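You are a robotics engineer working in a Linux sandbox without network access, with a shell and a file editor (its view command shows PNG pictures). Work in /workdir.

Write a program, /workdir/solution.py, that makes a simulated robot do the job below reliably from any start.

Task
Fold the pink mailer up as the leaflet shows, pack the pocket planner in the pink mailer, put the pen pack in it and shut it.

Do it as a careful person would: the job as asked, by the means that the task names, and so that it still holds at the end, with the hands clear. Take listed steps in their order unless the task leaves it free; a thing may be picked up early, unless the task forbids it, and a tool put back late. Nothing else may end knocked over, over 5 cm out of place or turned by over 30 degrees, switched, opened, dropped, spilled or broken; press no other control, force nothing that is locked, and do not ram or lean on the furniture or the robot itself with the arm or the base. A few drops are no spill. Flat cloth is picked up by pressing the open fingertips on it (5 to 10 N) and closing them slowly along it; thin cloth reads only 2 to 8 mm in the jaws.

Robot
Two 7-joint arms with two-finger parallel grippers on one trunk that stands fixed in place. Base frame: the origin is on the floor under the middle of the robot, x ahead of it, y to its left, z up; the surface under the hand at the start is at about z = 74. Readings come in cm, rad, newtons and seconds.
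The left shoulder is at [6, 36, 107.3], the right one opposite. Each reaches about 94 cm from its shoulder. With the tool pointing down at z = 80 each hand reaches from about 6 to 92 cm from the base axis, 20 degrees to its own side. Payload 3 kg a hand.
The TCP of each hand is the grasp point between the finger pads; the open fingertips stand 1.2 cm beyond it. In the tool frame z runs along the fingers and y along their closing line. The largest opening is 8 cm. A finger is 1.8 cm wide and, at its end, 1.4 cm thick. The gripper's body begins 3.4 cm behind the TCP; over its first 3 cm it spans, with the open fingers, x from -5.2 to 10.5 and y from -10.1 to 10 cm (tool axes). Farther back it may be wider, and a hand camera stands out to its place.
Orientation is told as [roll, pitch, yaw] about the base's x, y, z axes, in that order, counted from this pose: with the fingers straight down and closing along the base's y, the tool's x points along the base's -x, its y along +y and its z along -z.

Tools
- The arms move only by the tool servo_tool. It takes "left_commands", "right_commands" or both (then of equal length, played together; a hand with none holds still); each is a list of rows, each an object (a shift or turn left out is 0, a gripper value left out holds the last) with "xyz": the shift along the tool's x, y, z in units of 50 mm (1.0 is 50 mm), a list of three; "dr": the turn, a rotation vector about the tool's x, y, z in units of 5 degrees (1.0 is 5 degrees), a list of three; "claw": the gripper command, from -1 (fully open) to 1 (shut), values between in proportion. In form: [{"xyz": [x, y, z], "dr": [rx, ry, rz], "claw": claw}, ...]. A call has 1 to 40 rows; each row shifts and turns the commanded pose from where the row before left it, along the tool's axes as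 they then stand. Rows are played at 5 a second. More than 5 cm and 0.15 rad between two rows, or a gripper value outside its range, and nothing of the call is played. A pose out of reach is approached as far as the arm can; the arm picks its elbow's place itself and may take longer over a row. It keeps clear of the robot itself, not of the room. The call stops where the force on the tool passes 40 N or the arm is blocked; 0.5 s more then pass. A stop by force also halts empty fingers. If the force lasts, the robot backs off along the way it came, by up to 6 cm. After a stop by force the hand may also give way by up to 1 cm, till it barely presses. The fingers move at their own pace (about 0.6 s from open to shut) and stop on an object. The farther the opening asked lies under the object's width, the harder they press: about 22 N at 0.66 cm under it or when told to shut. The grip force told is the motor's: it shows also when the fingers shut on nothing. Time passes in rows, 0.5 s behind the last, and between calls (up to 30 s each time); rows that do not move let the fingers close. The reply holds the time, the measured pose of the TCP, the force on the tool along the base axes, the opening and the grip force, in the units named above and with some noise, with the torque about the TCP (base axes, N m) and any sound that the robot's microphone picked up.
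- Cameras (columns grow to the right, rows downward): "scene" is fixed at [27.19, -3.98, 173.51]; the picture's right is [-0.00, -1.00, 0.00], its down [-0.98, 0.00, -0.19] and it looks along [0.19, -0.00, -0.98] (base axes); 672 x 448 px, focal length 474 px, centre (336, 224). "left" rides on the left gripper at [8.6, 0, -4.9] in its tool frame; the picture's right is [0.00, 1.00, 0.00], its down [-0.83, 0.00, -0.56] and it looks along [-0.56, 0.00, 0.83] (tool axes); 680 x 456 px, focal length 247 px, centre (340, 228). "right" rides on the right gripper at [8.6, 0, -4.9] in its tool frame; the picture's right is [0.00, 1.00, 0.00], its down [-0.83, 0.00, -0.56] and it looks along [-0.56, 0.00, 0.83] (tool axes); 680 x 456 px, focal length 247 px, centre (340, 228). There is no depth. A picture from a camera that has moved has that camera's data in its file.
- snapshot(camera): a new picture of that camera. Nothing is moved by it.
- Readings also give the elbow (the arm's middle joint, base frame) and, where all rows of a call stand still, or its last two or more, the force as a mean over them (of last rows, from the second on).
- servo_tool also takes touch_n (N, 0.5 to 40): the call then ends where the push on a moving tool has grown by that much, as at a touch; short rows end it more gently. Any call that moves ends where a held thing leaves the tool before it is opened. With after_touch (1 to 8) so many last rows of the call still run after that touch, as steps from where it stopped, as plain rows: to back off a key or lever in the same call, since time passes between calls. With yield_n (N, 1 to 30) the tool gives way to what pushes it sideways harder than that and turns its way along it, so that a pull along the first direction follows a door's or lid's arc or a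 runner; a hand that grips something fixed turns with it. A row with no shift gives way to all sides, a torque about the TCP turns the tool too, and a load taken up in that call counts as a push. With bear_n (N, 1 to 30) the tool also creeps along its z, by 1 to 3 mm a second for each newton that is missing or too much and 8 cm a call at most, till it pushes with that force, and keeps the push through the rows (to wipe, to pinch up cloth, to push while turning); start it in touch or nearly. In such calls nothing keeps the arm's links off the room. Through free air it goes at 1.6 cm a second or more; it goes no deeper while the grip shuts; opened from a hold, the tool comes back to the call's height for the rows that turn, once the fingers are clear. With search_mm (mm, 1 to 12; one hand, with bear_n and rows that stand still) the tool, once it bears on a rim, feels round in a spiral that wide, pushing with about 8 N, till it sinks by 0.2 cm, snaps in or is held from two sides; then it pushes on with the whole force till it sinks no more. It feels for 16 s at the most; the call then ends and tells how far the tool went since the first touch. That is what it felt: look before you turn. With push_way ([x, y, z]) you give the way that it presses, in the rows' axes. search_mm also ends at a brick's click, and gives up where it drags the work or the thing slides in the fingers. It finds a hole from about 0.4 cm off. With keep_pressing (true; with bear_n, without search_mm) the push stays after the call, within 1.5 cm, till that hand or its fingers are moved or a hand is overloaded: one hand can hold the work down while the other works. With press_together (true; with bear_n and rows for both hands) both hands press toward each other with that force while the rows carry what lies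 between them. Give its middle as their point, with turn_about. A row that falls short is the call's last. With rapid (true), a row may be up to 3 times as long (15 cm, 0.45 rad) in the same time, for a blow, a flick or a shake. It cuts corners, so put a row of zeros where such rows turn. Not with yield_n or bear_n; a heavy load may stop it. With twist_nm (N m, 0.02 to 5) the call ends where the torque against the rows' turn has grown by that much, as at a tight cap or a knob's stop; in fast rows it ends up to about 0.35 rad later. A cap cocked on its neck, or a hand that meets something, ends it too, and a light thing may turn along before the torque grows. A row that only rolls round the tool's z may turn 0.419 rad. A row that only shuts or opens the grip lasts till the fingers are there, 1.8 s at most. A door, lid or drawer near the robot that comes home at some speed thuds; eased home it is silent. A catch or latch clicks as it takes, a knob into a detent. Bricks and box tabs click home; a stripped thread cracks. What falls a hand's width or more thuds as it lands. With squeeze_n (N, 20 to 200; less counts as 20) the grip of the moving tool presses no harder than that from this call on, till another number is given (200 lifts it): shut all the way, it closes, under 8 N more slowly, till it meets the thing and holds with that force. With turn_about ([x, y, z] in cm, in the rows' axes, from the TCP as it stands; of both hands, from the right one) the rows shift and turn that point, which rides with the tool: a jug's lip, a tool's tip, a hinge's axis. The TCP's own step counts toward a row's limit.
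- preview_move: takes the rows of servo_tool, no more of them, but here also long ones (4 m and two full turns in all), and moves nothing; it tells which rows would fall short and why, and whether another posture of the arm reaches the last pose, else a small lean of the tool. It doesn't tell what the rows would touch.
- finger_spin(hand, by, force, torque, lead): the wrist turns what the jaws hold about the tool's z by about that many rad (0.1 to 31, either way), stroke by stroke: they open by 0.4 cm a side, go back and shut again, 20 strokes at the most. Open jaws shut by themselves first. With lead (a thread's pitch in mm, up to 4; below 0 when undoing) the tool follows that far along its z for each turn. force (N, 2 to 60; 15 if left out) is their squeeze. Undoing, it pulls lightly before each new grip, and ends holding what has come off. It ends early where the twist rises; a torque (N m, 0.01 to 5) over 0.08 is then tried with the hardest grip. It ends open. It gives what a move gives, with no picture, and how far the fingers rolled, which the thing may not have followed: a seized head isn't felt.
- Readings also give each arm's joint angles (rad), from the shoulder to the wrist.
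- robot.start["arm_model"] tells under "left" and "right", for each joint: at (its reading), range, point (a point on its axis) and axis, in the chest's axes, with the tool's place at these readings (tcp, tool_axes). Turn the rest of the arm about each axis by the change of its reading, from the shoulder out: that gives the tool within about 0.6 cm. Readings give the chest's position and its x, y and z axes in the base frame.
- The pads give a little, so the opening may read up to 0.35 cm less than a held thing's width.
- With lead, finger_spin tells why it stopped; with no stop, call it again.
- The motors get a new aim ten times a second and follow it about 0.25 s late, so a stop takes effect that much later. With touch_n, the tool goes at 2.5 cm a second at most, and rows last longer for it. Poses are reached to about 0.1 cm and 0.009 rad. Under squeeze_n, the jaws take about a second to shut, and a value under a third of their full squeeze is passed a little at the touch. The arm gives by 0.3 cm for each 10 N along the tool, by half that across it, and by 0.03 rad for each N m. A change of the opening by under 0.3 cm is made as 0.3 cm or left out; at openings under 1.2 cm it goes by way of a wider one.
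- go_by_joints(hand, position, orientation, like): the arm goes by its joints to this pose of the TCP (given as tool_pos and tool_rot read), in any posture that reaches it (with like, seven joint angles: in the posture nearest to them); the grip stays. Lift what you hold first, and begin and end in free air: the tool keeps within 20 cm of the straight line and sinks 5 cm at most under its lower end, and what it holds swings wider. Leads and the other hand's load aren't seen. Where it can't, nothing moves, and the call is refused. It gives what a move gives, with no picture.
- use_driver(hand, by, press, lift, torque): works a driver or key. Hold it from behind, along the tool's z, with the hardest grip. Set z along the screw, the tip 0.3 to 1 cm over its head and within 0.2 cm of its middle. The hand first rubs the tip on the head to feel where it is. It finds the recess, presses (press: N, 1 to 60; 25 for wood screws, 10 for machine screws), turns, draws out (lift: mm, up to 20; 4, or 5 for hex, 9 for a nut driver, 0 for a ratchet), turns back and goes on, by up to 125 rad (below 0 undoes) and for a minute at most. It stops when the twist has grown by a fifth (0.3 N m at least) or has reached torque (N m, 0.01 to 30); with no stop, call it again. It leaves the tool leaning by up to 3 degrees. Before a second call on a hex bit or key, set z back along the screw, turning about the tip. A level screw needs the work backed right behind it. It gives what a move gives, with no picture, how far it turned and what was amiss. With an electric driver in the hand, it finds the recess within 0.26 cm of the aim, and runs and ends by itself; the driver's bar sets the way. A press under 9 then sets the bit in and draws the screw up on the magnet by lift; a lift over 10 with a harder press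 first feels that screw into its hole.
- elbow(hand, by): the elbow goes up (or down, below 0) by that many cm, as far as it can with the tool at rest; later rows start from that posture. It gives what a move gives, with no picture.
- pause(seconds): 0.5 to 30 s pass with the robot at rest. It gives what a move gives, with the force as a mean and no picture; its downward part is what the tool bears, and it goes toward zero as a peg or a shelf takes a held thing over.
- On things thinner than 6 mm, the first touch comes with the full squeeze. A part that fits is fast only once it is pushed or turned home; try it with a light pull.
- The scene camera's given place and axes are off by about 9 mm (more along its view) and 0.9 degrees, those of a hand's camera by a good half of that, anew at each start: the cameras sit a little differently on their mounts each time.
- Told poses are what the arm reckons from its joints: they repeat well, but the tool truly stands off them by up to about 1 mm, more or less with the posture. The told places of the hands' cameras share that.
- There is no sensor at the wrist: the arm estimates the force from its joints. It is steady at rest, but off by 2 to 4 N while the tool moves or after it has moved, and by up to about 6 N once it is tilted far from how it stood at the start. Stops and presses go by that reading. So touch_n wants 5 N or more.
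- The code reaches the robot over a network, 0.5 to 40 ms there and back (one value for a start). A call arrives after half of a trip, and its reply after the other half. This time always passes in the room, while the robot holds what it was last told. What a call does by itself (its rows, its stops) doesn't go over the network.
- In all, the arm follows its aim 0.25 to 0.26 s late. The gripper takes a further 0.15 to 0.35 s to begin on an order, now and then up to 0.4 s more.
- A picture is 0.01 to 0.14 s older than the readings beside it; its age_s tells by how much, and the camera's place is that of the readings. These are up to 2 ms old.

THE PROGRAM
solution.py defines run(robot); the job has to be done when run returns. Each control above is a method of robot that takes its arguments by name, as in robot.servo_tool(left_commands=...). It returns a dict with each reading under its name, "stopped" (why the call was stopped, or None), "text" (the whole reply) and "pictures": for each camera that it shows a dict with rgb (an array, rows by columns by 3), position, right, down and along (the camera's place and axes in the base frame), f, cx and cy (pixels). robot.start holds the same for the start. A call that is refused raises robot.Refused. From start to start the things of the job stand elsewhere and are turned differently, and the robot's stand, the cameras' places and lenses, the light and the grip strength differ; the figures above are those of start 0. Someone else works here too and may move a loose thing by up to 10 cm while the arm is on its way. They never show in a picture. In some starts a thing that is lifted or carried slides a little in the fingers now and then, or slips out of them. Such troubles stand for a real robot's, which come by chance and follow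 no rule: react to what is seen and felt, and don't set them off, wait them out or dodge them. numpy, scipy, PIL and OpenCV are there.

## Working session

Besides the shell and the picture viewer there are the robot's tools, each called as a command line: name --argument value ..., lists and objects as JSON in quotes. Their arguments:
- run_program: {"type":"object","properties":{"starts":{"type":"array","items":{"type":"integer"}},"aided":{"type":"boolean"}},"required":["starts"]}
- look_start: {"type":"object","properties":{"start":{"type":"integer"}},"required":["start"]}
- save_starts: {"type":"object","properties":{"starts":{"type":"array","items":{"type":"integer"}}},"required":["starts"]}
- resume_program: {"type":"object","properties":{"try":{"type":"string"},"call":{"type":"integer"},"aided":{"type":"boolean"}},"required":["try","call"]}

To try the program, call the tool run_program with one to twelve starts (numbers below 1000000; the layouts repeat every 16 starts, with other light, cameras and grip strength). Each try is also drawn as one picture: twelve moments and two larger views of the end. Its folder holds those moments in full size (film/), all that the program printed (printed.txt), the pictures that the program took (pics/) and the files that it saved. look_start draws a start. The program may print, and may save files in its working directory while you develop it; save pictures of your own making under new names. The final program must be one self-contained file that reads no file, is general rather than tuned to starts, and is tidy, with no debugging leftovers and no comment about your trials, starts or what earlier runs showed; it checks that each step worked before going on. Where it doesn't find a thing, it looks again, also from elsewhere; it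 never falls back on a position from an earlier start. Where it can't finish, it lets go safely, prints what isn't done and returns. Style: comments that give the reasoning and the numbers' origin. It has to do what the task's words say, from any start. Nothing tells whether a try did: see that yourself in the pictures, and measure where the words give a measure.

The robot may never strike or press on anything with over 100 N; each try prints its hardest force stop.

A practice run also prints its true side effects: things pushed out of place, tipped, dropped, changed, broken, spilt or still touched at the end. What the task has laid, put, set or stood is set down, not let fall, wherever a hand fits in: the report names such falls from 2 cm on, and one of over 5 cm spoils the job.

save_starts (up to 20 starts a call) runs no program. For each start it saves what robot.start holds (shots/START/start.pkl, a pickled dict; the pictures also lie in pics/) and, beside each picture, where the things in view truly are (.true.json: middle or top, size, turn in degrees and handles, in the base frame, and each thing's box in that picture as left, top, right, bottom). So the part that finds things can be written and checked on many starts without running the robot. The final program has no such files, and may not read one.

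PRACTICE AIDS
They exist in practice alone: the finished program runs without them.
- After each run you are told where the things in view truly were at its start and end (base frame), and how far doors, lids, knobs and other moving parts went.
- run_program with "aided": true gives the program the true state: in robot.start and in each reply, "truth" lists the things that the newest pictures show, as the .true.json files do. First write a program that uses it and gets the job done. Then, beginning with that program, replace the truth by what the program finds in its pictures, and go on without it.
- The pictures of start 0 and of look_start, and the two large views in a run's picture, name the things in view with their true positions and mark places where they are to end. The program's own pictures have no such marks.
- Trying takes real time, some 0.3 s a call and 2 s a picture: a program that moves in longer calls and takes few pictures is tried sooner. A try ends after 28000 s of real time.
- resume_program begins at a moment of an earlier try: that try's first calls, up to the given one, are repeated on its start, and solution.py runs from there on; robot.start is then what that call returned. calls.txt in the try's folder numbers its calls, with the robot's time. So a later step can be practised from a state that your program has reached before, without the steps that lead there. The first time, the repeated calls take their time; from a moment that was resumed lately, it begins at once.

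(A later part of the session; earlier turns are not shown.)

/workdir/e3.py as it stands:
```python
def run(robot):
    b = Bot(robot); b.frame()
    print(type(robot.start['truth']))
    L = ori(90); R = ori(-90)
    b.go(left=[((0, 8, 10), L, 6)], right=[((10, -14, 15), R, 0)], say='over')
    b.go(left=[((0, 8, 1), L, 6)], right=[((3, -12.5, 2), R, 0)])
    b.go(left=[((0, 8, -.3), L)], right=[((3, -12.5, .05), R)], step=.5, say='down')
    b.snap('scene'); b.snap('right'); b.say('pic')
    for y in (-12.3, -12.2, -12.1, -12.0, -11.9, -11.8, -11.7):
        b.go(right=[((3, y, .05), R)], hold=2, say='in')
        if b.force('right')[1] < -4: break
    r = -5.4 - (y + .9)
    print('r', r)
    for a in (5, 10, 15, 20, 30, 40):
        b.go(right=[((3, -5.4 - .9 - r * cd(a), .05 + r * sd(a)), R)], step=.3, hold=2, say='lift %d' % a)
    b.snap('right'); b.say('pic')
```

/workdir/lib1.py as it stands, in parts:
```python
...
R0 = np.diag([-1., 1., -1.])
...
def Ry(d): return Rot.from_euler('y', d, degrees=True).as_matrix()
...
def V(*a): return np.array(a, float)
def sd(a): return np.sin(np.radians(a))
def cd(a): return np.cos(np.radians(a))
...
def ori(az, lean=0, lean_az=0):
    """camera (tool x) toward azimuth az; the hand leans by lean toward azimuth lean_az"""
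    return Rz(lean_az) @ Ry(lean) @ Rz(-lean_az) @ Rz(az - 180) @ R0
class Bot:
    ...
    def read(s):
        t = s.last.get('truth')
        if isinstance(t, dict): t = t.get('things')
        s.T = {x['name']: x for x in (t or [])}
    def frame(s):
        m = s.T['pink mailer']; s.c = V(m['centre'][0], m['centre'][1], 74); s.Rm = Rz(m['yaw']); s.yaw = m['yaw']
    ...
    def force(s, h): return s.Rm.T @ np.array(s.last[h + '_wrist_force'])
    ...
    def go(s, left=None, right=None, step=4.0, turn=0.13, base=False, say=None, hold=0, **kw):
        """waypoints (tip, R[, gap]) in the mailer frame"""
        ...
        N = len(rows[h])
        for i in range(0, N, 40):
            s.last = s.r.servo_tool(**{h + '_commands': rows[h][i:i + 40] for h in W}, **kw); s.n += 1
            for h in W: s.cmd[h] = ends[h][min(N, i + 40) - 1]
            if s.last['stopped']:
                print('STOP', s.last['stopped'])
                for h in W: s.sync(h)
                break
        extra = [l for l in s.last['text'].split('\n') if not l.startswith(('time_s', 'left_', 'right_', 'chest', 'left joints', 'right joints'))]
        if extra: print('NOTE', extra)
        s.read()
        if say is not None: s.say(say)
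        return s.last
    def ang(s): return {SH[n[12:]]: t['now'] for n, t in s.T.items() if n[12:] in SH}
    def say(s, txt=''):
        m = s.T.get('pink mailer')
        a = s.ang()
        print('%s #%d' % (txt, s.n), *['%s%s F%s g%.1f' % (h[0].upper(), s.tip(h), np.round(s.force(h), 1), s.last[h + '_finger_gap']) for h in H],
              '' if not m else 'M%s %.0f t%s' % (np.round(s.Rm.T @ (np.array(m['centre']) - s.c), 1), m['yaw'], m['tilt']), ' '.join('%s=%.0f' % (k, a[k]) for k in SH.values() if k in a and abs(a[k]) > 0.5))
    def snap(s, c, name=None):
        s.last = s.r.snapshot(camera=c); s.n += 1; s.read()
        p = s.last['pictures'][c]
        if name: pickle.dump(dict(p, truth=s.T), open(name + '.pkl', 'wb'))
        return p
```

run_program --starts '[8]' --aided true

```text
start 8: the program crashed; ended at 8 s after 5 calls; force stops 0; side effects: order box back is still touched; picture: runs/004_start8/film.png
truly, at the start (base frame, cm): pink mailer middle [53.4, 9.1, 74.1], turned -74.0 degrees; pocket planner middle [50.3, -33.4, 75.2], turned -86.0 degrees; pink mailer inside top [53.8, 9.2, 74.3], turned -74.0 degrees; pen pack middle [60.1, -33.1, 75.2], turned -91.0 degrees; order tray middle [55.1, -33.3, 74.5], turned -88.0 degrees; pink mailer left lid wing middle [66.6, 23.1, 74.1], turned to 0.0 degrees (shut 90.0, open 0.0); pink mailer lid middle [69.3, 13.6, 74.1], turned to -0.0 degrees (shut 90.0, open 0.0); pink mailer back wall middle [61.5, 11.4, 74.1], turned to -0.0 degrees (shut 90.0, open 0.0); pink mailer left back ear middle [58.3, 21.8, 74.1], turned to 0.0 degrees (shut 90.0, open 0.0); pink mailer tuck flap middle [76.8, 15.8, 74.1], turned to -0.0 degrees (shut 90.0, open 0.0); pink mailer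 left outer wall middle [50.1, 20.4, 74.1], turned to -0.0 degrees (shut 90.0, open 0.0); pink mailer right lid wing middle [72.1, 4.2, 74.1], turned to 0.0 degrees (shut 90.0, open 0.0); pink mailer left wall top middle [49.2, 23.6, 74.1], turned to 0.0 degrees (shut 90.0, open 0.0); pink mailer right back ear middle [64.3, 0.9, 74.1], turned to 0.0 degrees (shut 90.0, open 0.0); pink mailer left inner wall middle [48.3, 26.7, 74.1], turned to 0.0 degrees (shut 90.0, open 0.0); pink mailer right outer wall middle [56.7, -2.3, 74.1], turned to -0.0 degrees (shut 90.0, open 0.0)
truly, at the end (base frame, cm): pink mailer middle [53.5, 9.0, 74.2], turned -74.0 degrees; pink mailer inside top [53.8, 9.2, 74.3], turned -74.0 degrees; pen pack middle [60.1, -33.1, 75.2], turned -91.0 degrees; pink mailer back wall middle [61.5, 11.4, 74.1], turned to 0.0 degrees (shut 90.0, open 0.0); pink mailer front wall middle [45.5, 6.7, 74.2], turned to -0.0 degrees (shut 90.0, open 0.0); pink mailer lid middle [69.4, 13.6, 74.1], turned to 0.0 degrees (shut 90.0, open 0.0); pink mailer right front ear middle [48.6, -3.7, 74.2], turned to -0.0 degrees (shut 90.0, open 0.0); pink mailer right back ear middle [64.4, 0.9, 74.2], turned to 0.0 degrees (shut 90.0, open 0.0); pink mailer left back ear middle [58.3, 21.8, 74.2], turned to 0.0 degrees (shut 90.0, open 0.0); pink mailer right lid wing middle [72.1, 4.2, 74.1], turned to 0.0 degrees (shut 90.0, open 0.0); pink mailer left lid wing middle [66.7, 23.1, 74.1], turned to 0.0 degrees (shut 90.0, open 0.0); pink mailer right outer wall middle [56.7, -2.3, 74.2], turned to 0.0 degrees (shut 90.0, open 0.0); pink mailer left outer wall middle [50.2, 20.4, 74.2], turned to 0.0 degrees (shut 90.0, open 0.0); pink mailer left front ear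 middle [42.6, 17.2, 74.2], turned to -0.0 degrees (shut 90.0, open 0.0); pink mailer tuck flap middle [76.9, 15.8, 74.2], turned to -0.0 degrees (shut 90.0, open 0.0); pink mailer right wall top middle [57.6, -5.5, 74.2], turned to -0.0 degrees (shut 90.0, open 0.0)
truly, parts that move: pink mailer left lid wing turns from 90 (shut) to 0 (open) degrees: 0 at the start, 0 to 0 on the way, 0 at the end; pink mailer lid turns from 90 (shut) to 0 (open) degrees: -0 at the start, -0 to -0 on the way, 0 at the end; pink mailer back wall turns from 90 (shut) to 0 (open) degrees: -0 at the start, -0 to -0 on the way, 0 at the end; pink mailer left back ear turns from 90 (shut) to 0 (open) degrees: 0 at the start, 0 to 0 on the way, 0 at the end; pink mailer tuck flap turns from 90 (shut) to 0 (open) degrees: -0 at the start, -0 to -0 on the way, -0 at the end; pink mailer left outer wall turns from 90 (shut) to 0 (open) degrees: -0 at the start, -0 to -0 on the way, 0 at the end; pink mailer right lid wing turns from 90 (shut) to 0 (open) degrees: 0 at the start, 0 to 0 on the way, 0 at the end; pink mailer left wall top turns from 90 (shut) to 0 (open) degrees: 0 at the start, 0 to 0 on the way, 0 at the end
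<class 'list'>
over #1 L[ 0.03  7.97 10.  ] F[-0.8  0.4  0.6] g6.0 R[ 10.   -14.08  14.9 ] F[0.2 0.  1.3] g0.0 M[0.  0.  0.1] -74 t0 
down #3 L[0.08 8.02 0.27] F[-4.3 -3.3 14.2] g6.0 R[  2.96 -12.63   0.02] F[ 0.4 -1.2  2.7] g0.0 M[0.1 0.1 0.2] -74 t0 
Traceback (most recent call last):
  File "solution.py", line 91, in run
    b.snap('scene'); b.snap('right'); b.say('pic')
                                      ~~~~~^^^^^^^
  File "solution.py", line 77, in say
    print('%s #%d' % (txt, s.n), *['%s%s F%s g%.1f' % (h[0].upper(), s.tip(h), np.round(s.force(h), 1), s.last[h + '_finger_gap']) for h in H],
                                                                     ~~~~~^^^
  File "solution.py", line 36, in tip
    p, R = s.pose(h); return s.Rm.T @ (p + TIP * R[:, 2] - s.c)
           ~~~~~~^^^
  File "solution.py", line 34, in pose
    def pose(s, h): return np.array(s.last[h + '_tool_pos'], float), rpy2R(s.last[h + '_tool_rot'])
                                    ~~~~~~^^^^^^^^^^^^^^^^^
KeyError: 'left_tool_pos'
```

```bash
cd /workdir; cat $(ls -d runs/* | tail -1)/printed.txt
```

```text
<class 'list'>
over #1 L[ 0.03  7.97 10.  ] F[-0.8  0.4  0.6] g6.0 R[ 10.   -14.08  14.9 ] F[0.2 0.  1.3] g0.0 M[0.  0.  0.1] -74 t0 
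down #3 L[0.08 8.02 0.27] F[-4.3 -3.3 14.2] g6.0 R[  2.96 -12.63   0.02] F[ 0.4 -1.2  2.7] g0.0 M[0.1 0.1 0.2] -74 t0 
Traceback (most recent call last):
  File "solution.py", line 91, in run
    b.snap('scene'); b.snap('right'); b.say('pic')
                                      ~~~~~^^^^^^^
  File "solution.py", line 77, in say
    print('%s #%d' % (txt, s.n), *['%s%s F%s g%.1f' % (h[0].upper(), s.tip(h), np.round(s.force(h), 1), s.last[h + '_finger_gap']) for h in H],
                                                                     ~~~~~^^^
  File "solution.py", line 36, in tip
    p, R = s.pose(h); return s.Rm.T @ (p + TIP * R[:, 2] - s.c)
           ~~~~~~^^^
  File "solution.py", line 34, in pose
    def pose(s, h): return np.array(s.last[h + '_tool_pos'], float), rpy2R(s.last[h + '_tool_rot'])
                                    ~~~~~~^^^^^^^^^^^^^^^^^
KeyError: 'left_tool_pos'
```

```bash
cd /workdir; python3 - <<'E'
s=open('lib1.py').read()
s=s.replace("s.last = s.r.snapshot(camera=c); s.n += 1; s.read()","s.last = dict(s.last, **s.r.snapshot(camera=c)); s.n += 1; s.read()")
open('lib1.py','w').write(s)
E
cat lib1.py e3.py > solution.py
cat > last.sh <<'E'
#!/bin/bash
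cd /workdir; d=$(ls -d runs/* | sort -V | tail -1); echo $d; cat $d/printed.txt
E
chmod +x last.sh
```

```text
(no output)
```

run_program --starts '[8]' --aided true

```text
start 8: the program ran to its end; ended at 18 s after 13 calls; force stops 0; side effects: order box back is still touched; picture: runs/005_start8/film.png
truly, at the start (base frame, cm): pink mailer middle [53.4, 9.1, 74.1], turned -74.0 degrees; pocket planner middle [50.3, -33.4, 75.2], turned -86.0 degrees; pink mailer inside top [53.8, 9.2, 74.3], turned -74.0 degrees; pen pack middle [60.1, -33.1, 75.2], turned -91.0 degrees; order tray middle [55.1, -33.3, 74.5], turned -88.0 degrees; pink mailer left lid wing middle [66.6, 23.1, 74.1], turned to 0.0 degrees (shut 90.0, open 0.0); pink mailer lid middle [69.3, 13.6, 74.1], turned to -0.0 degrees (shut 90.0, open 0.0); pink mailer back wall middle [61.5, 11.4, 74.1], turned to -0.0 degrees (shut 90.0, open 0.0); pink mailer left back ear middle [58.3, 21.8, 74.1], turned to 0.0 degrees (shut 90.0, open 0.0); pink mailer tuck flap middle [76.8, 15.8, 74.1], turned to -0.0 degrees (shut 90.0, open 0.0); pink mailer left outer wall middle [50.1, 20.4, 74.1], turned to -0.0 degrees (shut 90.0, open 0.0); pink mailer right lid wing middle [72.1, 4.2, 74.1], turned to 0.0 degrees (shut 90.0, open 0.0); pink mailer left wall top middle [49.2, 23.6, 74.1], turned to 0.0 degrees (shut 90.0, open 0.0); pink mailer right back ear middle [64.3, 0.9, 74.1], turned to 0.0 degrees (shut 90.0, open 0.0); pink mailer left inner wall middle [48.3, 26.7, 74.1], turned to 0.0 degrees (shut 90.0, open 0.0); pink mailer right outer wall middle [56.7, -2.3, 74.1], turned to -0.0 degrees (shut 90.0, open 0.0)
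truly, at the end (base frame, cm): pink mailer middle [53.5, 9.0, 74.2], turned -74.0 degrees; pink mailer inside top [53.9, 9.2, 74.3], turned -74.0 degrees; pen pack middle [60.1, -33.1, 75.2], turned -91.0 degrees; pink mailer back wall middle [61.5, 11.4, 74.1], turned to -0.0 degrees (shut 90.0, open 0.0); pink mailer front wall middle [45.5, 6.7, 74.2], turned to -0.0 degrees (shut 90.0, open 0.0); pink mailer lid middle [69.4, 13.6, 74.2], turned to 0.0 degrees (shut 90.0, open 0.0); pink mailer right front ear middle [48.6, -3.7, 74.2], turned to -0.0 degrees (shut 90.0, open 0.0); pink mailer right back ear middle [64.4, 0.9, 74.2], turned to 0.0 degrees (shut 90.0, open 0.0); pink mailer left back ear middle [58.3, 21.8, 74.2], turned to 0.1 degrees (shut 90.0, open 0.0); pink mailer right lid wing middle [72.1, 4.2, 74.2], turned to 0.0 degrees (shut 90.0, open 0.0); pink mailer left lid wing middle [66.7, 23.1, 74.2], turned to 0.0 degrees (shut 90.0, open 0.0); pink mailer right outer wall middle [56.7, -2.3, 74.2], turned to 0.0 degrees (shut 90.0, open 0.0); pink mailer left outer wall middle [50.2, 20.4, 74.2], turned to 0.0 degrees (shut 90.0, open 0.0); pink mailer left front ear middle [42.6, 17.2, 74.2], turned to -0.0 degrees (shut 90.0, open 0.0); pink mailer tuck flap middle [76.9, 15.8, 74.2], turned to -0.0 degrees (shut 90.0, open 0.0); pink mailer right wall top middle [57.6, -5.5, 74.2], turned to -0.0 degrees (shut 90.0, open 0.0)
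truly, parts that move: pink mailer left lid wing turns from 90 (shut) to 0 (open) degrees: 0 at the start, 0 to 0 on the way, 0 at the end; pink mailer lid turns from 90 (shut) to 0 (open) degrees: -0 at the start, -0 to -0 on the way, 0 at the end; pink mailer back wall turns from 90 (shut) to 0 (open) degrees: -0 at the start, -0 to -0 on the way, -0 at the end; pink mailer left back ear turns from 90 (shut) to 0 (open) degrees: 0 at the start, 0 to 0.1 on the way, 0.1 at the end; pink mailer tuck flap turns from 90 (shut) to 0 (open) degrees: -0 at the start, -0 to -0 on the way, -0 at the end; pink mailer left outer wall turns from 90 (shut) to 0 (open) degrees: -0 at the start, -0 to -0 on the way, 0 at the end; pink mailer right lid wing turns from 90 (shut) to 0 (open) degrees: 0 at the start, 0 to 0 on the way, 0 at the end; pink mailer left wall top turns from 90 (shut) to 0 (open) degrees: 0 at the start, 0 to 0 on the way, 0 at the end
<class 'list'>
over #1 L[ 0.03  7.97 10.  ] F[-0.8  0.4  0.6] g6.0 R[ 10.   -14.08  14.9 ] F[0.2 0.  1.3] g0.0 M[0.  0.  0.1] -74 t0 
down #3 L[0.1  8.02 0.27] F[-1.6  0.2 12.6] g6.0 R[  2.95 -12.61   0.02] F[ 0.5 -3.1  5. ] g0.0 M[0.1 0.1 0.2] -74 t0 
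pic #5 L[0.1  8.02 0.27] F[-1.6  0.2 12.6] g6.0 R[  2.95 -12.61   0.02] F[ 0.5 -3.1  5. ] g0.0 M[0.1 0.1 0.2] -74 t0 
in #6 L[0.1  8.02 0.27] F[-1.8  0.6 12.5] g6.0 R[  3.03 -12.46   0.01] F[-0.5 -4.   4.4] g0.0 M[0.1 0.1 0.2] -74 t0 
r 6.0
lift 5 #7 L[0.1  8.02 0.27] F[-1.9  0.4 12.6] g6.0 R[  3.04 -12.37   0.49] F[-1.3 -1.1  0.9] g0.0 M[0.1 0.1 0.2] -74 t0 
lift 10 #8 L[0.1  8.02 0.27] F[-1.9  0.4 12.6] g6.0 R[  3.05 -12.29   1.05] F[-1.  -1.5 -0.3] g0.0 M[0.1 0.1 0.2] -74 t0 
lift 15 #9 L[0.1  8.02 0.27] F[-1.9  0.4 12.5] g6.0 R[  3.01 -12.18   1.53] F[-1.7 -2.1 -0.5] g0.0 M[0.1 0.1 0.2] -74 t0 
lift 20 #10 L[0.1  8.02 0.27] F[-1.9  0.4 12.6] g6.0 R[  3.01 -12.04   2.04] F[-0.7 -0.9  1. ] g0.0 M[0.1 0.1 0.2] -74 t0 
lift 30 #11 L[0.1  8.02 0.27] F[-1.9  0.3 12.6] g6.0 R[  3.   -11.59   3.03] F[-1.5  0.3 -0.6] g0.0 M[0.1 0.1 0.2] -74 t0 
lift 40 #12 L[0.1  8.02 0.27] F[-1.9  0.4 12.5] g6.0 R[  3.04 -10.97   3.83] F[-2.1 -1.4 -1.4] g0.0 M[0.1 0.1 0.2] -74 t0 
pic #13 L[0.1  8.02 0.27] F[-1.9  0.4 12.5] g6.0 R[  3.04 -10.97   3.83] F[-2.1 -1.4 -1.4] g0.0 M[0.1 0.1 0.2] -74 t0
```

```bash
cd /workdir; cat > e3.py <<'E'
def run(robot):
    b = Bot(robot); b.frame()
    L = ori(90); R = ori(-90)
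    b.go(left=[((0, 8, 10), L, 6)], right=[((10, -14, 15), R, 0)])
    b.go(left=[((0, 8, 1), L, 6)], right=[((3, -12.5, 2), R, 0)])
    b.go(left=[((0, 8, -.3), L)], right=[((3, -12.5, .4), R)], step=.5)
    b.go(right=[((3, -12.5, .12), R)], step=.1, say='down')
    b.snap('right'); f0 = b.force('left')
    for y in (-12.2, -12.1, -12.0, -11.9, -11.8, -11.7, -11.6):
        b.go(right=[((3, y, .12), R)], hold=2, say='in')
        if abs(b.force('left') - f0)[1] > 3: break
    r = -5.4 - (y + .9)
    print('r', r)
    for a in (3, 6, 10, 15, 20, 30, 40):
        b.go(right=[((3, -5.4 - .9 - r * cd(a), .12 + r * sd(a)), R)], step=.3, hold=2, say='lift %d' % a)
    b.snap('right'); b.say('pic')
E
cat lib1.py e3.py > solution.py
```

```text
(no output)
```

run_program --starts '[8]' --aided true

```text
start 8: the program ran to its end; ended at 27 s after 20 calls; force stops 0; side effects: order box back is still touched; picture: runs/006_start8/film.png
truly, at the start (base frame, cm): pink mailer middle [53.4, 9.1, 74.1], turned -74.0 degrees; pocket planner middle [50.3, -33.4, 75.2], turned -86.0 degrees; pink mailer inside top [53.8, 9.2, 74.3], turned -74.0 degrees; pen pack middle [60.1, -33.1, 75.2], turned -91.0 degrees; order tray middle [55.1, -33.3, 74.5], turned -88.0 degrees; pink mailer left lid wing middle [66.6, 23.1, 74.1], turned to 0.0 degrees (shut 90.0, open 0.0); pink mailer lid middle [69.3, 13.6, 74.1], turned to -0.0 degrees (shut 90.0, open 0.0); pink mailer back wall middle [61.5, 11.4, 74.1], turned to -0.0 degrees (shut 90.0, open 0.0); pink mailer left back ear middle [58.3, 21.8, 74.1], turned to 0.0 degrees (shut 90.0, open 0.0); pink mailer tuck flap middle [76.8, 15.8, 74.1], turned to -0.0 degrees (shut 90.0, open 0.0);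 pink mailer left outer wall middle [50.1, 20.4, 74.1], turned to -0.0 degrees (shut 90.0, open 0.0); pink mailer right lid wing middle [72.1, 4.2, 74.1], turned to 0.0 degrees (shut 90.0, open 0.0); pink mailer left wall top middle [49.2, 23.6, 74.1], turned to 0.0 degrees (shut 90.0, open 0.0); pink mailer right back ear middle [64.3, 0.9, 74.1], turned to 0.0 degrees (shut 90.0, open 0.0); pink mailer left inner wall middle [48.3, 26.7, 74.1], turned to 0.0 degrees (shut 90.0, open 0.0); pink mailer right outer wall middle [56.7, -2.3, 74.1], turned to -0.0 degrees (shut 90.0, open 0.0)
truly, at the end (base frame, cm): pink mailer middle [53.7, 9.1, 74.2], turned -74.0 degrees; pink mailer inside top [54.1, 9.2, 74.3], turned -74.0 degrees; pen pack middle [60.1, -33.1, 75.2], turned -91.0 degrees; pink mailer back wall middle [61.8, 11.4, 74.1], turned to 0.0 degrees (shut 90.0, open 0.0); pink mailer front wall middle [45.8, 6.7, 74.2], turned to 0.8 degrees (shut 90.0, open 0.0); pink mailer lid middle [69.6, 13.7, 74.2], turned to 0.0 degrees (shut 90.0, open 0.0); pink mailer right front ear middle [48.9, -3.7, 74.2], turned to -0.0 degrees (shut 90.0, open 0.0); pink mailer right back ear middle [64.7, 0.9, 74.2], turned to 0.1 degrees (shut 90.0, open 0.0); pink mailer left back ear middle [58.6, 21.8, 74.2], turned to 0.2 degrees (shut 90.0, open 0.0); pink mailer right lid wing middle [72.4, 4.3, 74.2], turned to 0.1 degrees (shut 90.0, open 0.0); pink mailer left lid wing middle [66.9, 23.2, 74.2], turned to 0.1 degrees (shut 90.0, open 0.0); pink mailer right outer wall middle [57.0, -2.3, 74.2], turned to 0.2 degrees (shut 90.0, open 0.0); pink mailer left outer wall middle [50.4, 20.4, 74.2], turned to 0.2 degrees (shut 90.0, open 0.0); pink mailer left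 front ear middle [42.8, 17.2, 74.2], turned to 0.0 degrees (shut 90.0, open 0.0); pink mailer tuck flap middle [77.1, 15.9, 74.2], turned to -0.0 degrees (shut 90.0, open 0.0); pink mailer right wall top middle [58.0, -5.4, 74.2], turned to -0.0 degrees (shut 90.0, open 0.0)
truly, parts that move: pink mailer left lid wing turns from 90 (shut) to 0 (open) degrees: 0 at the start, 0 to 0.1 on the way, 0.1 at the end; pink mailer lid turns from 90 (shut) to 0 (open) degrees: -0 at the start, -0 to 0.1 on the way, 0 at the end; pink mailer back wall turns from 90 (shut) to 0 (open) degrees: -0 at the start, -0 to 2.8 on the way, 0 at the end; pink mailer left back ear turns from 90 (shut) to 0 (open) degrees: 0 at the start, 0 to 0.2 on the way, 0.2 at the end; pink mailer tuck flap turns from 90 (shut) to 0 (open) degrees: -0 at the start, -0 to -0 on the way, -0 at the end; pink mailer left outer wall turns from 90 (shut) to 0 (open) degrees: -0 at the start, -0 to 0.2 on the way, 0.2 at the end; pink mailer right lid wing turns from 90 (shut) to 0 (open) degrees: 0 at the start, 0 to 0.1 on the way, 0.1 at the end; pink mailer left wall top turns from 90 (shut) to 0 (open) degrees: 0 at the start, 0 to 0 on the way, 0 at the end
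down #4 L[0.11 8.03 0.29] F[-2.2 -1.6 14.5] g6.0 R[  3.01 -12.56   0.04] F[-0.  -1.6  1.4] g0.0 M[0.1 0.1 0.2] -74 t0 
in #6 L[0.11 8.03 0.29] F[-2.2 -2.  14.9] g6.0 R[  3.02 -12.3    0.04] F[-0.7 -1.5  1.8] g0.0 M[0.1 0.1 0.2] -74 t0 
in #7 L[0.11 8.03 0.29] F[-2.3 -2.1 14.8] g6.0 R[  3.   -12.22   0.05] F[-0.4 -1.9  1.2] g0.0 M[0.1 0.1 0.2] -74 t0 
in #8 L[0.11 8.03 0.29] F[-2.3 -2.1 14.9] g6.0 R[  3.01 -12.14   0.08] F[-0.5 -2.7  0.6] g0.0 M[0.1 0.1 0.2] -74 t0 
in #9 L[0.11 8.04 0.29] F[-1.9 -1.6 14.6] g6.0 R[  3.   -12.09   0.08] F[-0.5 -5.3 -0.1] g0.0 M[0.1 0.1 0.2] -74 t0 
in #10 L[0.11 8.08 0.27] F[-2.  -0.5 13.7] g6.0 R[  3.03 -12.     0.08] F[-0.5 -6.6  0.3] g0.0 M[0.2 0.2 0.2] -74 t0 
in #11 L[0.12 8.11 0.27] F[-1.7  0.4 13.4] g6.0 R[  3.04 -11.96   0.08] F[-0.4 -7.7  0.8] g0.0 M[0.2 0.2 0.2] -74 t0 
in #12 L[0.11 8.19 0.29] F[-1.5  2.  12.3] g6.0 R[  3.03 -11.87   0.06] F[ 0.  -9.   1.2] g0.0 M[0.1 0.3 0.2] -74 t0 
r 5.299999999999999
lift 3 #13 L[0.11 8.2  0.29] F[-1.6  2.2 12.3] g6.0 R[  3.05 -11.86   0.26] F[ 0.2 -8.5 -1.1] g0.0 M[0.1 0.3 0.2] -74 t1 B=1
lift 6 #14 L[0.11 8.2  0.29] F[-1.5  2.4 12.2] g6.0 R[  3.08 -11.84   0.52] F[ 0.4 -8.2  0.9] g0.0 M[0.1 0.3 0.3] -74 t2 B=2
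lift 10 #15 L[0.12 8.21 0.29] F[-1.4  2.7 12.2] g6.0 R[  3.04 -11.82   0.93] F[-0.1 -7.3  0.3] g0.0 M[0.1 0.3 0.4] -74 t3 B=3
lift 15 #16 L[0.11 8.24 0.29] F[-1.7  3.1 12.3] g6.0 R[  2.99 -11.53   1.45] F[-0.8 -1.3  2.1] g0.0 M[0.1 0.3 0.2] -74 t0 F=1
lift 20 #17 L[0.11 8.24 0.29] F[-1.8  2.9 12.3] g6.0 R[  2.98 -11.32   1.85] F[-0.1 -1.   0.9] g0.0 M[0.1 0.3 0.2] -74 t0 F=1
lift 30 #18 L[0.11 8.23 0.29] F[-1.8  3.  12.3] g6.0 R[  2.99 -11.     2.71] F[-0.4 -0.8  0.5] g0.0 M[0.1 0.3 0.2] -74 t0 F=1
lift 40 #19 L[0.11 8.23 0.29] F[-1.9  2.9 12.3] g6.0 R[  2.96 -10.92   2.82] F[-0.3 -1.1 -0.3] g0.0 M[0.1 0.3 0.2] -74 t0 F=1
pic #20 L[0.11 8.23 0.29] F[-1.9  2.9 12.3] g6.0 R[  2.96 -10.92   2.82] F[-0.3 -1.1 -0.3] g0.0 M[0.1 0.3 0.2] -74 t0 F=1
```

```bash
cd /workdir; python3 - <<'E'
s=open('lib1.py').read()
s=s.replace("extra = [l for l in s.last['text'].split('\\n') if not l.startswith(('time_s', 'left_', 'right_', 'chest', 'left joints', 'right joints'))]",
"extra = [l for l in s.last['text'].split('\\n') if not any(k in l.split(':')[0] for k in ('time_s', 'tool_pos', 'tool_rot', 'wrist_force', 'mean force', 'torque', 'finger_gap', 'grip_force', 'joint angles', 'elbow', 'chest', 'joints allow'))]")
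s+='''
    def overview(s):
        s.frame(); c = s.c + s.Rm @ V(0, 6, 0)
        s.go(left=[(c + V(2, 0, 36), Ry(30) @ R0, 8)], right=[(V(45, -40, 105), R0, 8)], base=True)
        s.snap('left'); s.frame(); print('panels', len(s.ang()))
'''
open('lib1.py','w').write(s)
E
cat > e4.py <<'E'
def run(robot):
    b = Bot(robot); b.overview()
    L = ori(90, 25, 90); R = ori(-90)
    b.go(left=[((0, 3, 10), L, 6)], right=[((3, -14, 15), R, 0)])
    b.go(left=[((0, 3, 1.5), L, 6)], right=[((3, -12.6, 2), R, 0)])
    b.go(left=[((0, 3, 0.2), L)], right=[((3, -12.6, .4), R)], step=.5)
    b.go(right=[((3, -12.6, .15), R)], step=.1, say='down')
    r = 5.5
    b.go(right=[((3, -6.3 - r, .15), R)], step=.2, say='in')
    def arc(a, r=5.5): return ((3, -5.4 - .9 - r * cd(a), .15 + r * sd(a)), R)
    for a in (5, 10, 20, 30):
        b.go(right=[arc(a)], step=.3, hold=2, say='lift %d' % a)
    b.go(right=[((3, -13, 2.9), R)], hold=2, say='free')
    b.go(right=[((3, -13, 2.9), R)], hold=10, say='free')
E
cat lib1.py e4.py > solution.py
```

```text
(no output)
```

run_program --starts '[1]' --aided true

```text
start 1: the program ran to its end; ended at 20 s after 13 calls; force stops 0; side effects: order box is still touched; picture: runs/007_start1/film.png
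truly, at the start (base frame, cm): pink mailer middle [54.0, 7.7, 74.1], turned 6.0 degrees; pocket planner middle [54.4, -24.8, 75.2], turned -108.0 degrees; pink mailer inside top [54.0, 8.1, 74.3], turned 6.0 degrees; pen pack middle [63.6, -28.1, 75.2], turned -113.0 degrees; pink mailer back wall middle [53.1, 16.1, 74.1], turned to -0.0 degrees (shut 90.0, open 0.0); pink mailer lid middle [52.2, 24.2, 74.1], turned to -0.0 degrees (shut 90.0, open 0.0); pink mailer left back ear middle [42.3, 14.7, 74.1], turned to 0.0 degrees (shut 90.0, open 0.0); pink mailer right back ear middle [63.9, 17.1, 74.1], turned to 0.0 degrees (shut 90.0, open 0.0); pink mailer left lid wing middle [42.4, 23.2, 74.1], turned to 0.0 degrees (shut 90.0, open 0.0); pink mailer right lid wing middle [62.0, 25.3, 74.1], turned to 0.0 degrees (shut 90.0, open 0.0); pink mailer left outer wall middle [42.3, 6.4, 74.1], turned to -0.0 degrees (shut 90.0, open 0.0); pink mailer tuck flap middle [51.3, 32.0, 74.1], turned to -0.0 degrees (shut 90.0, open 0.0); pink mailer right outer wall middle [65.8, 9.1, 74.1], turned to -0.0 degrees (shut 90.0, open 0.0); pink mailer left wall top middle [39.0, 6.1, 74.1], turned to 0.0 degrees (shut 90.0, open 0.0); pink mailer front wall middle [54.9, -0.5, 74.1], turned to 0.0 degrees (shut 90.0, open 0.0); pink mailer right wall top middle [69.0, 9.4, 74.1], turned to 0.0 degrees (shut 90.0, open 0.0)
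truly, at the end (base frame, cm): pink mailer middle [54.1, 7.8, 74.1], turned 6.0 degrees; pocket planner middle [54.4, -24.8, 75.2], turned -108.0 degrees; pink mailer inside top [54.0, 8.2, 74.3], turned 6.0 degrees; pen pack middle [63.6, -28.1, 75.2], turned -113.0 degrees; pink mailer back wall middle [53.1, 16.1, 74.1], turned to 0.0 degrees (shut 90.0, open 0.0); pink mailer front wall middle [55.0, -0.5, 74.2], turned to 1.1 degrees (shut 90.0, open 0.0); pink mailer right front ear middle [65.8, 0.8, 74.2], turned to 0.0 degrees (shut 90.0, open 0.0); pink mailer right back ear middle [63.9, 17.1, 74.1], turned to 0.0 degrees (shut 90.0, open 0.0); pink mailer left back ear middle [42.4, 14.7, 74.1], turned to 0.0 degrees (shut 90.0, open 0.0); pink mailer right outer wall middle [65.8, 9.1, 74.1], turned to 0.0 degrees (shut 90.0, open 0.0); pink mailer left outer wall middle [42.3, 6.5, 74.1], turned to 0.0 degrees (shut 90.0, open 0.0); pink mailer lid middle [52.2, 24.2, 74.1], turned to -0.0 degrees (shut 90.0, open 0.0); pink mailer left front ear middle [44.2, -1.6, 74.2], turned to 0.0 degrees (shut 90.0, open 0.0); pink mailer right wall top middle [69.0, 9.4, 74.2], turned to -0.0 degrees (shut 90.0, open 0.0); pink mailer left wall top middle [39.1, 6.1, 74.2], turned to -0.0 degrees (shut 90.0, open 0.0); pink mailer right lid wing middle [62.0, 25.3, 74.1], turned to 0.0 degrees (shut 90.0, open 0.0)
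truly, parts that move: pink mailer back wall turns from 90 (shut) to 0 (open) degrees: -0 at the start, -0 to -0 on the way, 0 at the end; pink mailer lid turns from 90 (shut) to 0 (open) degrees: -0 at the start, -0 to -0 on the way, -0 at the end; pink mailer left back ear turns from 90 (shut) to 0 (open) degrees: 0 at the start, 0 to 0 on the way, 0 at the end; pink mailer right back ear turns from 90 (shut) to 0 (open) degrees: 0 at the start, 0 to 0 on the way, 0 at the end; pink mailer left lid wing turns from 90 (shut) to 0 (open) degrees: 0 at the start, 0 to 0 on the way, 0 at the end; pink mailer right lid wing turns from 90 (shut) to 0 (open) degrees: 0 at the start, 0 to 0 on the way, 0 at the end; pink mailer left outer wall turns from 90 (shut) to 0 (open) degrees: -0 at the start, -0 to -0 on the way, 0 at the end; pink mailer tuck flap turns from 90 (shut) to 0 (open) degrees: -0 at the start, -0 to -0 on the way, -0 at the end
panels 11
down #6 L[0.04 3.01 0.73] F[-3.1  1.5 11.2] g6.0 R[  2.96 -12.58   0.27] F[-0.5 -0.   0.2] g0.0 M[0.  0.  0.1] 6 t0 
in #7 L[0.05 3.   0.73] F[-2.6  1.6 10.7] g6.0 R[  3.04 -12.15   0.22] F[ 0.5 -5.4  0.9] g0.0 M[0.  0.  0.1] 6 t0 
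lift 5 #8 L[0.05 3.01 0.73] F[-2.8  1.9 10.8] g6.0 R[  2.93 -11.81   0.72] F[-0.6 -0.3  0.4] g0.0 M[0.  0.1 0.1] 6 t0 F=1
lift 10 #9 L[0.06 3.01 0.73] F[-2.7  1.9 10.8] g6.0 R[  3.   -11.74   1.18] F[0.3 0.6 0.4] g0.0 M[0.  0.1 0.1] 6 t0 F=1
lift 20 #10 L[0.06 3.   0.73] F[-2.5  1.6 10.7] g6.0 R[  2.99 -11.53   2.11] F[-0.4  0.3 -0.1] g0.0 M[0.  0.1 0.1] 6 t0 F=1
lift 30 #11 L[0.06 3.   0.73] F[-2.4  1.7 10.9] g6.0 R[  3.   -11.07   2.97] F[-0.5  0.7 -0.2] g0.0 M[0.  0.1 0.1] 6 t0 F=1
free #12 L[0.07 3.   0.73] F[-2.3  1.2 11. ] g6.0 R[  2.96 -13.     2.98] F[0.3 0.2 0.5] g0.0 M[0.1 0.1 0.1] 6 t0 F=1
free #13 L[0.07 3.   0.73] F[-2.2  0.9 10.8] g6.0 R[  2.96 -13.     2.98] F[0.3 0.2 0.5] g0.0 M[0.1 0.1 0.1] 6 t0 F=1
```

```bash
cd /workdir; cat > e4.py <<'E'
def run(robot):
    b = Bot(robot); b.overview()
    L = ori(90, 25, 90); R = ori(-90)
    b.go(left=[((0, 3, 10), L, 6)], right=[((3, -14, 15), R, 0)])
    b.go(left=[((0, 3, 1.5), L, 6)], right=[((3, -12.6, 2), R, 0)])
    b.go(left=[((0, 3, 0.1), L)], right=[((3, -12.6, .4), R)], step=.5)
    b.go(right=[((3, -12.6, -.1), R)], step=.1, say='down')
    r = 5.4
    b.go(right=[((3, -6.3 - r, -.1), R)], step=.2, say='in')
    def arc(a, r=r): return ((3, -5.4 - .9 - r * cd(a), -.1 + r * sd(a)), R)
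    for a in (2, 5, 10, 15, 20, 30):
        b.go(right=[arc(a)], step=.3, hold=0, say='lift %d' % a)
    b.go(right=[((3, -13, 2.6), R)], hold=2, say='free')
    b.go(right=[((3, -13, 2.6), R)], hold=10, say='free')
E
cat lib1.py e4.py > solution.py
```

```text
(no output)
```

run_program --starts '[1]' --aided true

```text
start 1: the program ran to its end; ended at 20 s after 15 calls; force stops 0; side effects: order box is still touched; picture: runs/008_start1/film.png
truly, at the start (base frame, cm): pink mailer middle [54.0, 7.7, 74.1], turned 6.0 degrees; pocket planner middle [54.4, -24.8, 75.2], turned -108.0 degrees; pink mailer inside top [54.0, 8.1, 74.3], turned 6.0 degrees; pen pack middle [63.6, -28.1, 75.2], turned -113.0 degrees; pink mailer back wall middle [53.1, 16.1, 74.1], turned to -0.0 degrees (shut 90.0, open 0.0); pink mailer lid middle [52.2, 24.2, 74.1], turned to -0.0 degrees (shut 90.0, open 0.0); pink mailer left back ear middle [42.3, 14.7, 74.1], turned to 0.0 degrees (shut 90.0, open 0.0); pink mailer right back ear middle [63.9, 17.1, 74.1], turned to 0.0 degrees (shut 90.0, open 0.0); pink mailer left lid wing middle [42.4, 23.2, 74.1], turned to 0.0 degrees (shut 90.0, open 0.0); pink mailer right lid wing middle [62.0, 25.3, 74.1], turned to 0.0 degrees (shut 90.0, open 0.0); pink mailer left outer wall middle [42.3, 6.4, 74.1], turned to -0.0 degrees (shut 90.0, open 0.0); pink mailer tuck flap middle [51.3, 32.0, 74.1], turned to -0.0 degrees (shut 90.0, open 0.0); pink mailer right outer wall middle [65.8, 9.1, 74.1], turned to -0.0 degrees (shut 90.0, open 0.0); pink mailer left wall top middle [39.0, 6.1, 74.1], turned to 0.0 degrees (shut 90.0, open 0.0); pink mailer front wall middle [54.9, -0.5, 74.1], turned to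 0.0 degrees (shut 90.0, open 0.0); pink mailer right wall top middle [69.0, 9.4, 74.1], turned to 0.0 degrees (shut 90.0, open 0.0)
truly, at the end (base frame, cm): pink mailer middle [54.1, 7.8, 74.1], turned 7.0 degrees; pocket planner middle [54.4, -24.8, 75.2], turned -108.0 degrees; pink mailer inside top [54.0, 8.2, 74.3], turned 7.0 degrees; pen pack middle [63.6, -28.1, 75.2], turned -113.0 degrees; pink mailer back wall middle [53.1, 16.1, 74.1], turned to 0.0 degrees (shut 90.0, open 0.0); pink mailer front wall middle [55.0, -0.4, 74.2], turned to 1.0 degrees (shut 90.0, open 0.0); pink mailer right front ear middle [65.8, 0.9, 74.2], turned to 0.0 degrees (shut 90.0, open 0.0); pink mailer right back ear middle [63.9, 17.2, 74.2], turned to 0.0 degrees (shut 90.0, open 0.0); pink mailer left back ear middle [42.4, 14.7, 74.2], turned to 0.0 degrees (shut 90.0, open 0.0); pink mailer right outer wall middle [65.8, 9.2, 74.2], turned to 0.0 degrees (shut 90.0, open 0.0); pink mailer left outer wall middle [42.4, 6.5, 74.1], turned to 0.0 degrees (shut 90.0, open 0.0); pink mailer lid middle [52.2, 24.3, 74.2], turned to -0.0 degrees (shut 90.0, open 0.0); pink mailer left front ear middle [44.2, -1.6, 74.2], turned to 0.0 degrees (shut 90.0, open 0.0); pink mailer right wall top middle [69.1, 9.6, 74.2], turned to -0.0 degrees (shut 90.0, open 0.0); pink mailer left wall top middle [39.1, 6.1, 74.2], turned to -0.0 degrees (shut 90.0, open 0.0); pink mailer right lid wing middle [62.0, 25.4, 74.2], turned to -0.0 degrees (shut 90.0, open 0.0)
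truly, parts that move: pink mailer back wall turns from 90 (shut) to 0 (open) degrees: -0 at the start, -0 to -0 on the way, 0 at the end; pink mailer lid turns from 90 (shut) to 0 (open) degrees: -0 at the start, -0 to -0 on the way, -0 at the end; pink mailer left back ear turns from 90 (shut) to 0 (open) degrees: 0 at the start, 0 to 0 on the way, 0 at the end; pink mailer right back ear turns from 90 (shut) to 0 (open) degrees: 0 at the start, 0 to 0 on the way, 0 at the end; pink mailer left lid wing turns from 90 (shut) to 0 (open) degrees: 0 at the start, 0 to 0 on the way, 0 at the end; pink mailer right lid wing turns from 90 (shut) to 0 (open) degrees: 0 at the start, 0 to 0 on the way, -0 at the end; pink mailer left outer wall turns from 90 (shut) to 0 (open) degrees: -0 at the start, -0 to -0 on the way, 0 at the end; pink mailer tuck flap turns from 90 (shut) to 0 (open) degrees: -0 at the start, -0 to -0 on the way, -0 at the end
panels 11
down #6 L[0.05 2.98 0.72] F[-3.1  1.  13.6] g6.0 R[  2.98 -12.59   0.02] F[-0.9 -0.6  2.3] g0.0 M[0.  0.  0.1] 6 t0 
in #7 L[0.07 3.01 0.71] F[-1.6  2.2 13.4] g6.0 R[  3.04 -12.12   0.04] F[-1.1 -9.   3.5] g0.0 M[0.1 0.1 0.1] 6 t0 
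lift 2 #8 L[0.07 3.02 0.71] F[-1.8  2.6 14. ] g6.0 R[  3.05 -12.11   0.05] F[-0.1 -8.6 -0.2] g0.0 M[0.1 0.1 0.1] 7 t0 
lift 5 #9 L[0.08 3.03 0.71] F[-1.9  2.7 13.5] g6.0 R[  3.07 -12.08   0.28] F[ 0.8 -8.1 -0.9] g0.0 M[0.1 0.1 0.1] 7 t0 F=2
lift 10 #10 L[0.1  3.06 0.71] F[-1.9  1.7 13.9] g6.0 R[  2.98 -11.61   0.9 ] F[ 0.2 -0.1  0.5] g0.0 M[0.1 0.1 0.1] 7 t0 F=1
lift 15 #11 L[0.11 3.06 0.71] F[-1.9  1.7 13.7] g6.0 R[  3.01 -11.57   1.32] F[-0.3  0.   0.2] g0.0 M[0.1 0.1 0.1] 7 t0 F=1
lift 20 #12 L[0.11 3.05 0.71] F[-1.7  1.7 13.8] g6.0 R[  2.96 -11.4    1.82] F[0.5 0.6 0.9] g0.0 M[0.1 0.1 0.1] 7 t0 F=1
lift 30 #13 L[0.11 3.05 0.71] F[-1.8  1.7 14. ] g6.0 R[  3.01 -10.98   2.67] F[-0.5  0.1  0. ] g0.0 M[0.1 0.1 0.1] 7 t0 F=1
free #14 L[0.11 3.05 0.71] F[-1.7  1.1 13.8] g6.0 R[  2.93 -12.96   2.67] F[-0.2 -0.2  0.6] g0.0 M[0.1 0.1 0.1] 7 t0 F=1
free #15 L[0.11 3.05 0.71] F[-1.7  1.3 13.8] g6.0 R[  2.93 -12.95   2.66] F[-0.2 -0.2  0.5] g0.0 M[0.1 0.1 0.1] 7 t0 F=1
```

```bash
cd /workdir; cat > e5.py <<'E'
def run(robot):
    b = Bot(robot); b.overview()
    L = ori(90, 25, 90)
    b.go(left=[((0, 4, 10), L, 6)], right=[((3, -14, 15), ori(-90), 0)])
    b.go(left=[((0, 4, 1.5), L, 6)])
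    b.go(left=[((0, 4, -0.2), L)], step=.5)
    def trial(name, R, gap, off, r, z0=0.0, x=3):
        # off: from the contact corner to the tip centre
        print(name)
        def arc(a, rr=r): return (V(x, -5.4 - rr * cd(a), z0 + rr * sd(a)) + off, R, gap)
        b.go(right=[(arc(0, 6.4)[0] + V(0, 0, 3), R, gap)], hold=3)
        b.go(right=[(arc(0, 6.4)[0] + V(0, 0, .5), R, gap), arc(0, 6.4)], step=.4)
        b.go(right=[arc(0)], step=.2, say='in')
        for a in (2, 4, 6, 9, 12, 16):
            b.go(right=[arc(a)], step=.3, say='lift %d' % a)
            if a > 5 and b.ang()['F'] < a / 2 - 1: break
        b.go(right=[arc(12, 6.6)], hold=2, say='free')
    trial('side, lean out 3', ori(-90, 3, -90), 0, V(0, -.9, .05), 5.4, -.1)
    trial('side, lean in 10', ori(-90, 10, 90), 0, V(0, -.9, .16), 5.4, -.1)
    b.go(left=[((0, 4, 3), L, 6), ((0, 8, 3), L, 6), ((0, 8, 1.5), L, 6)])
    b.go(left=[((0, 8, -0.2), L)], step=.5)
    trial('outer', ori(180), 0, V(0, -1.4, 0), 5.4, -.1)
    trial('pad', ori(180, 2.5, -90), 8, V(0, 4, .23), 5.4, -.1)
E
cat lib1.py e5.py > solution.py
```

```text
(no output)
```

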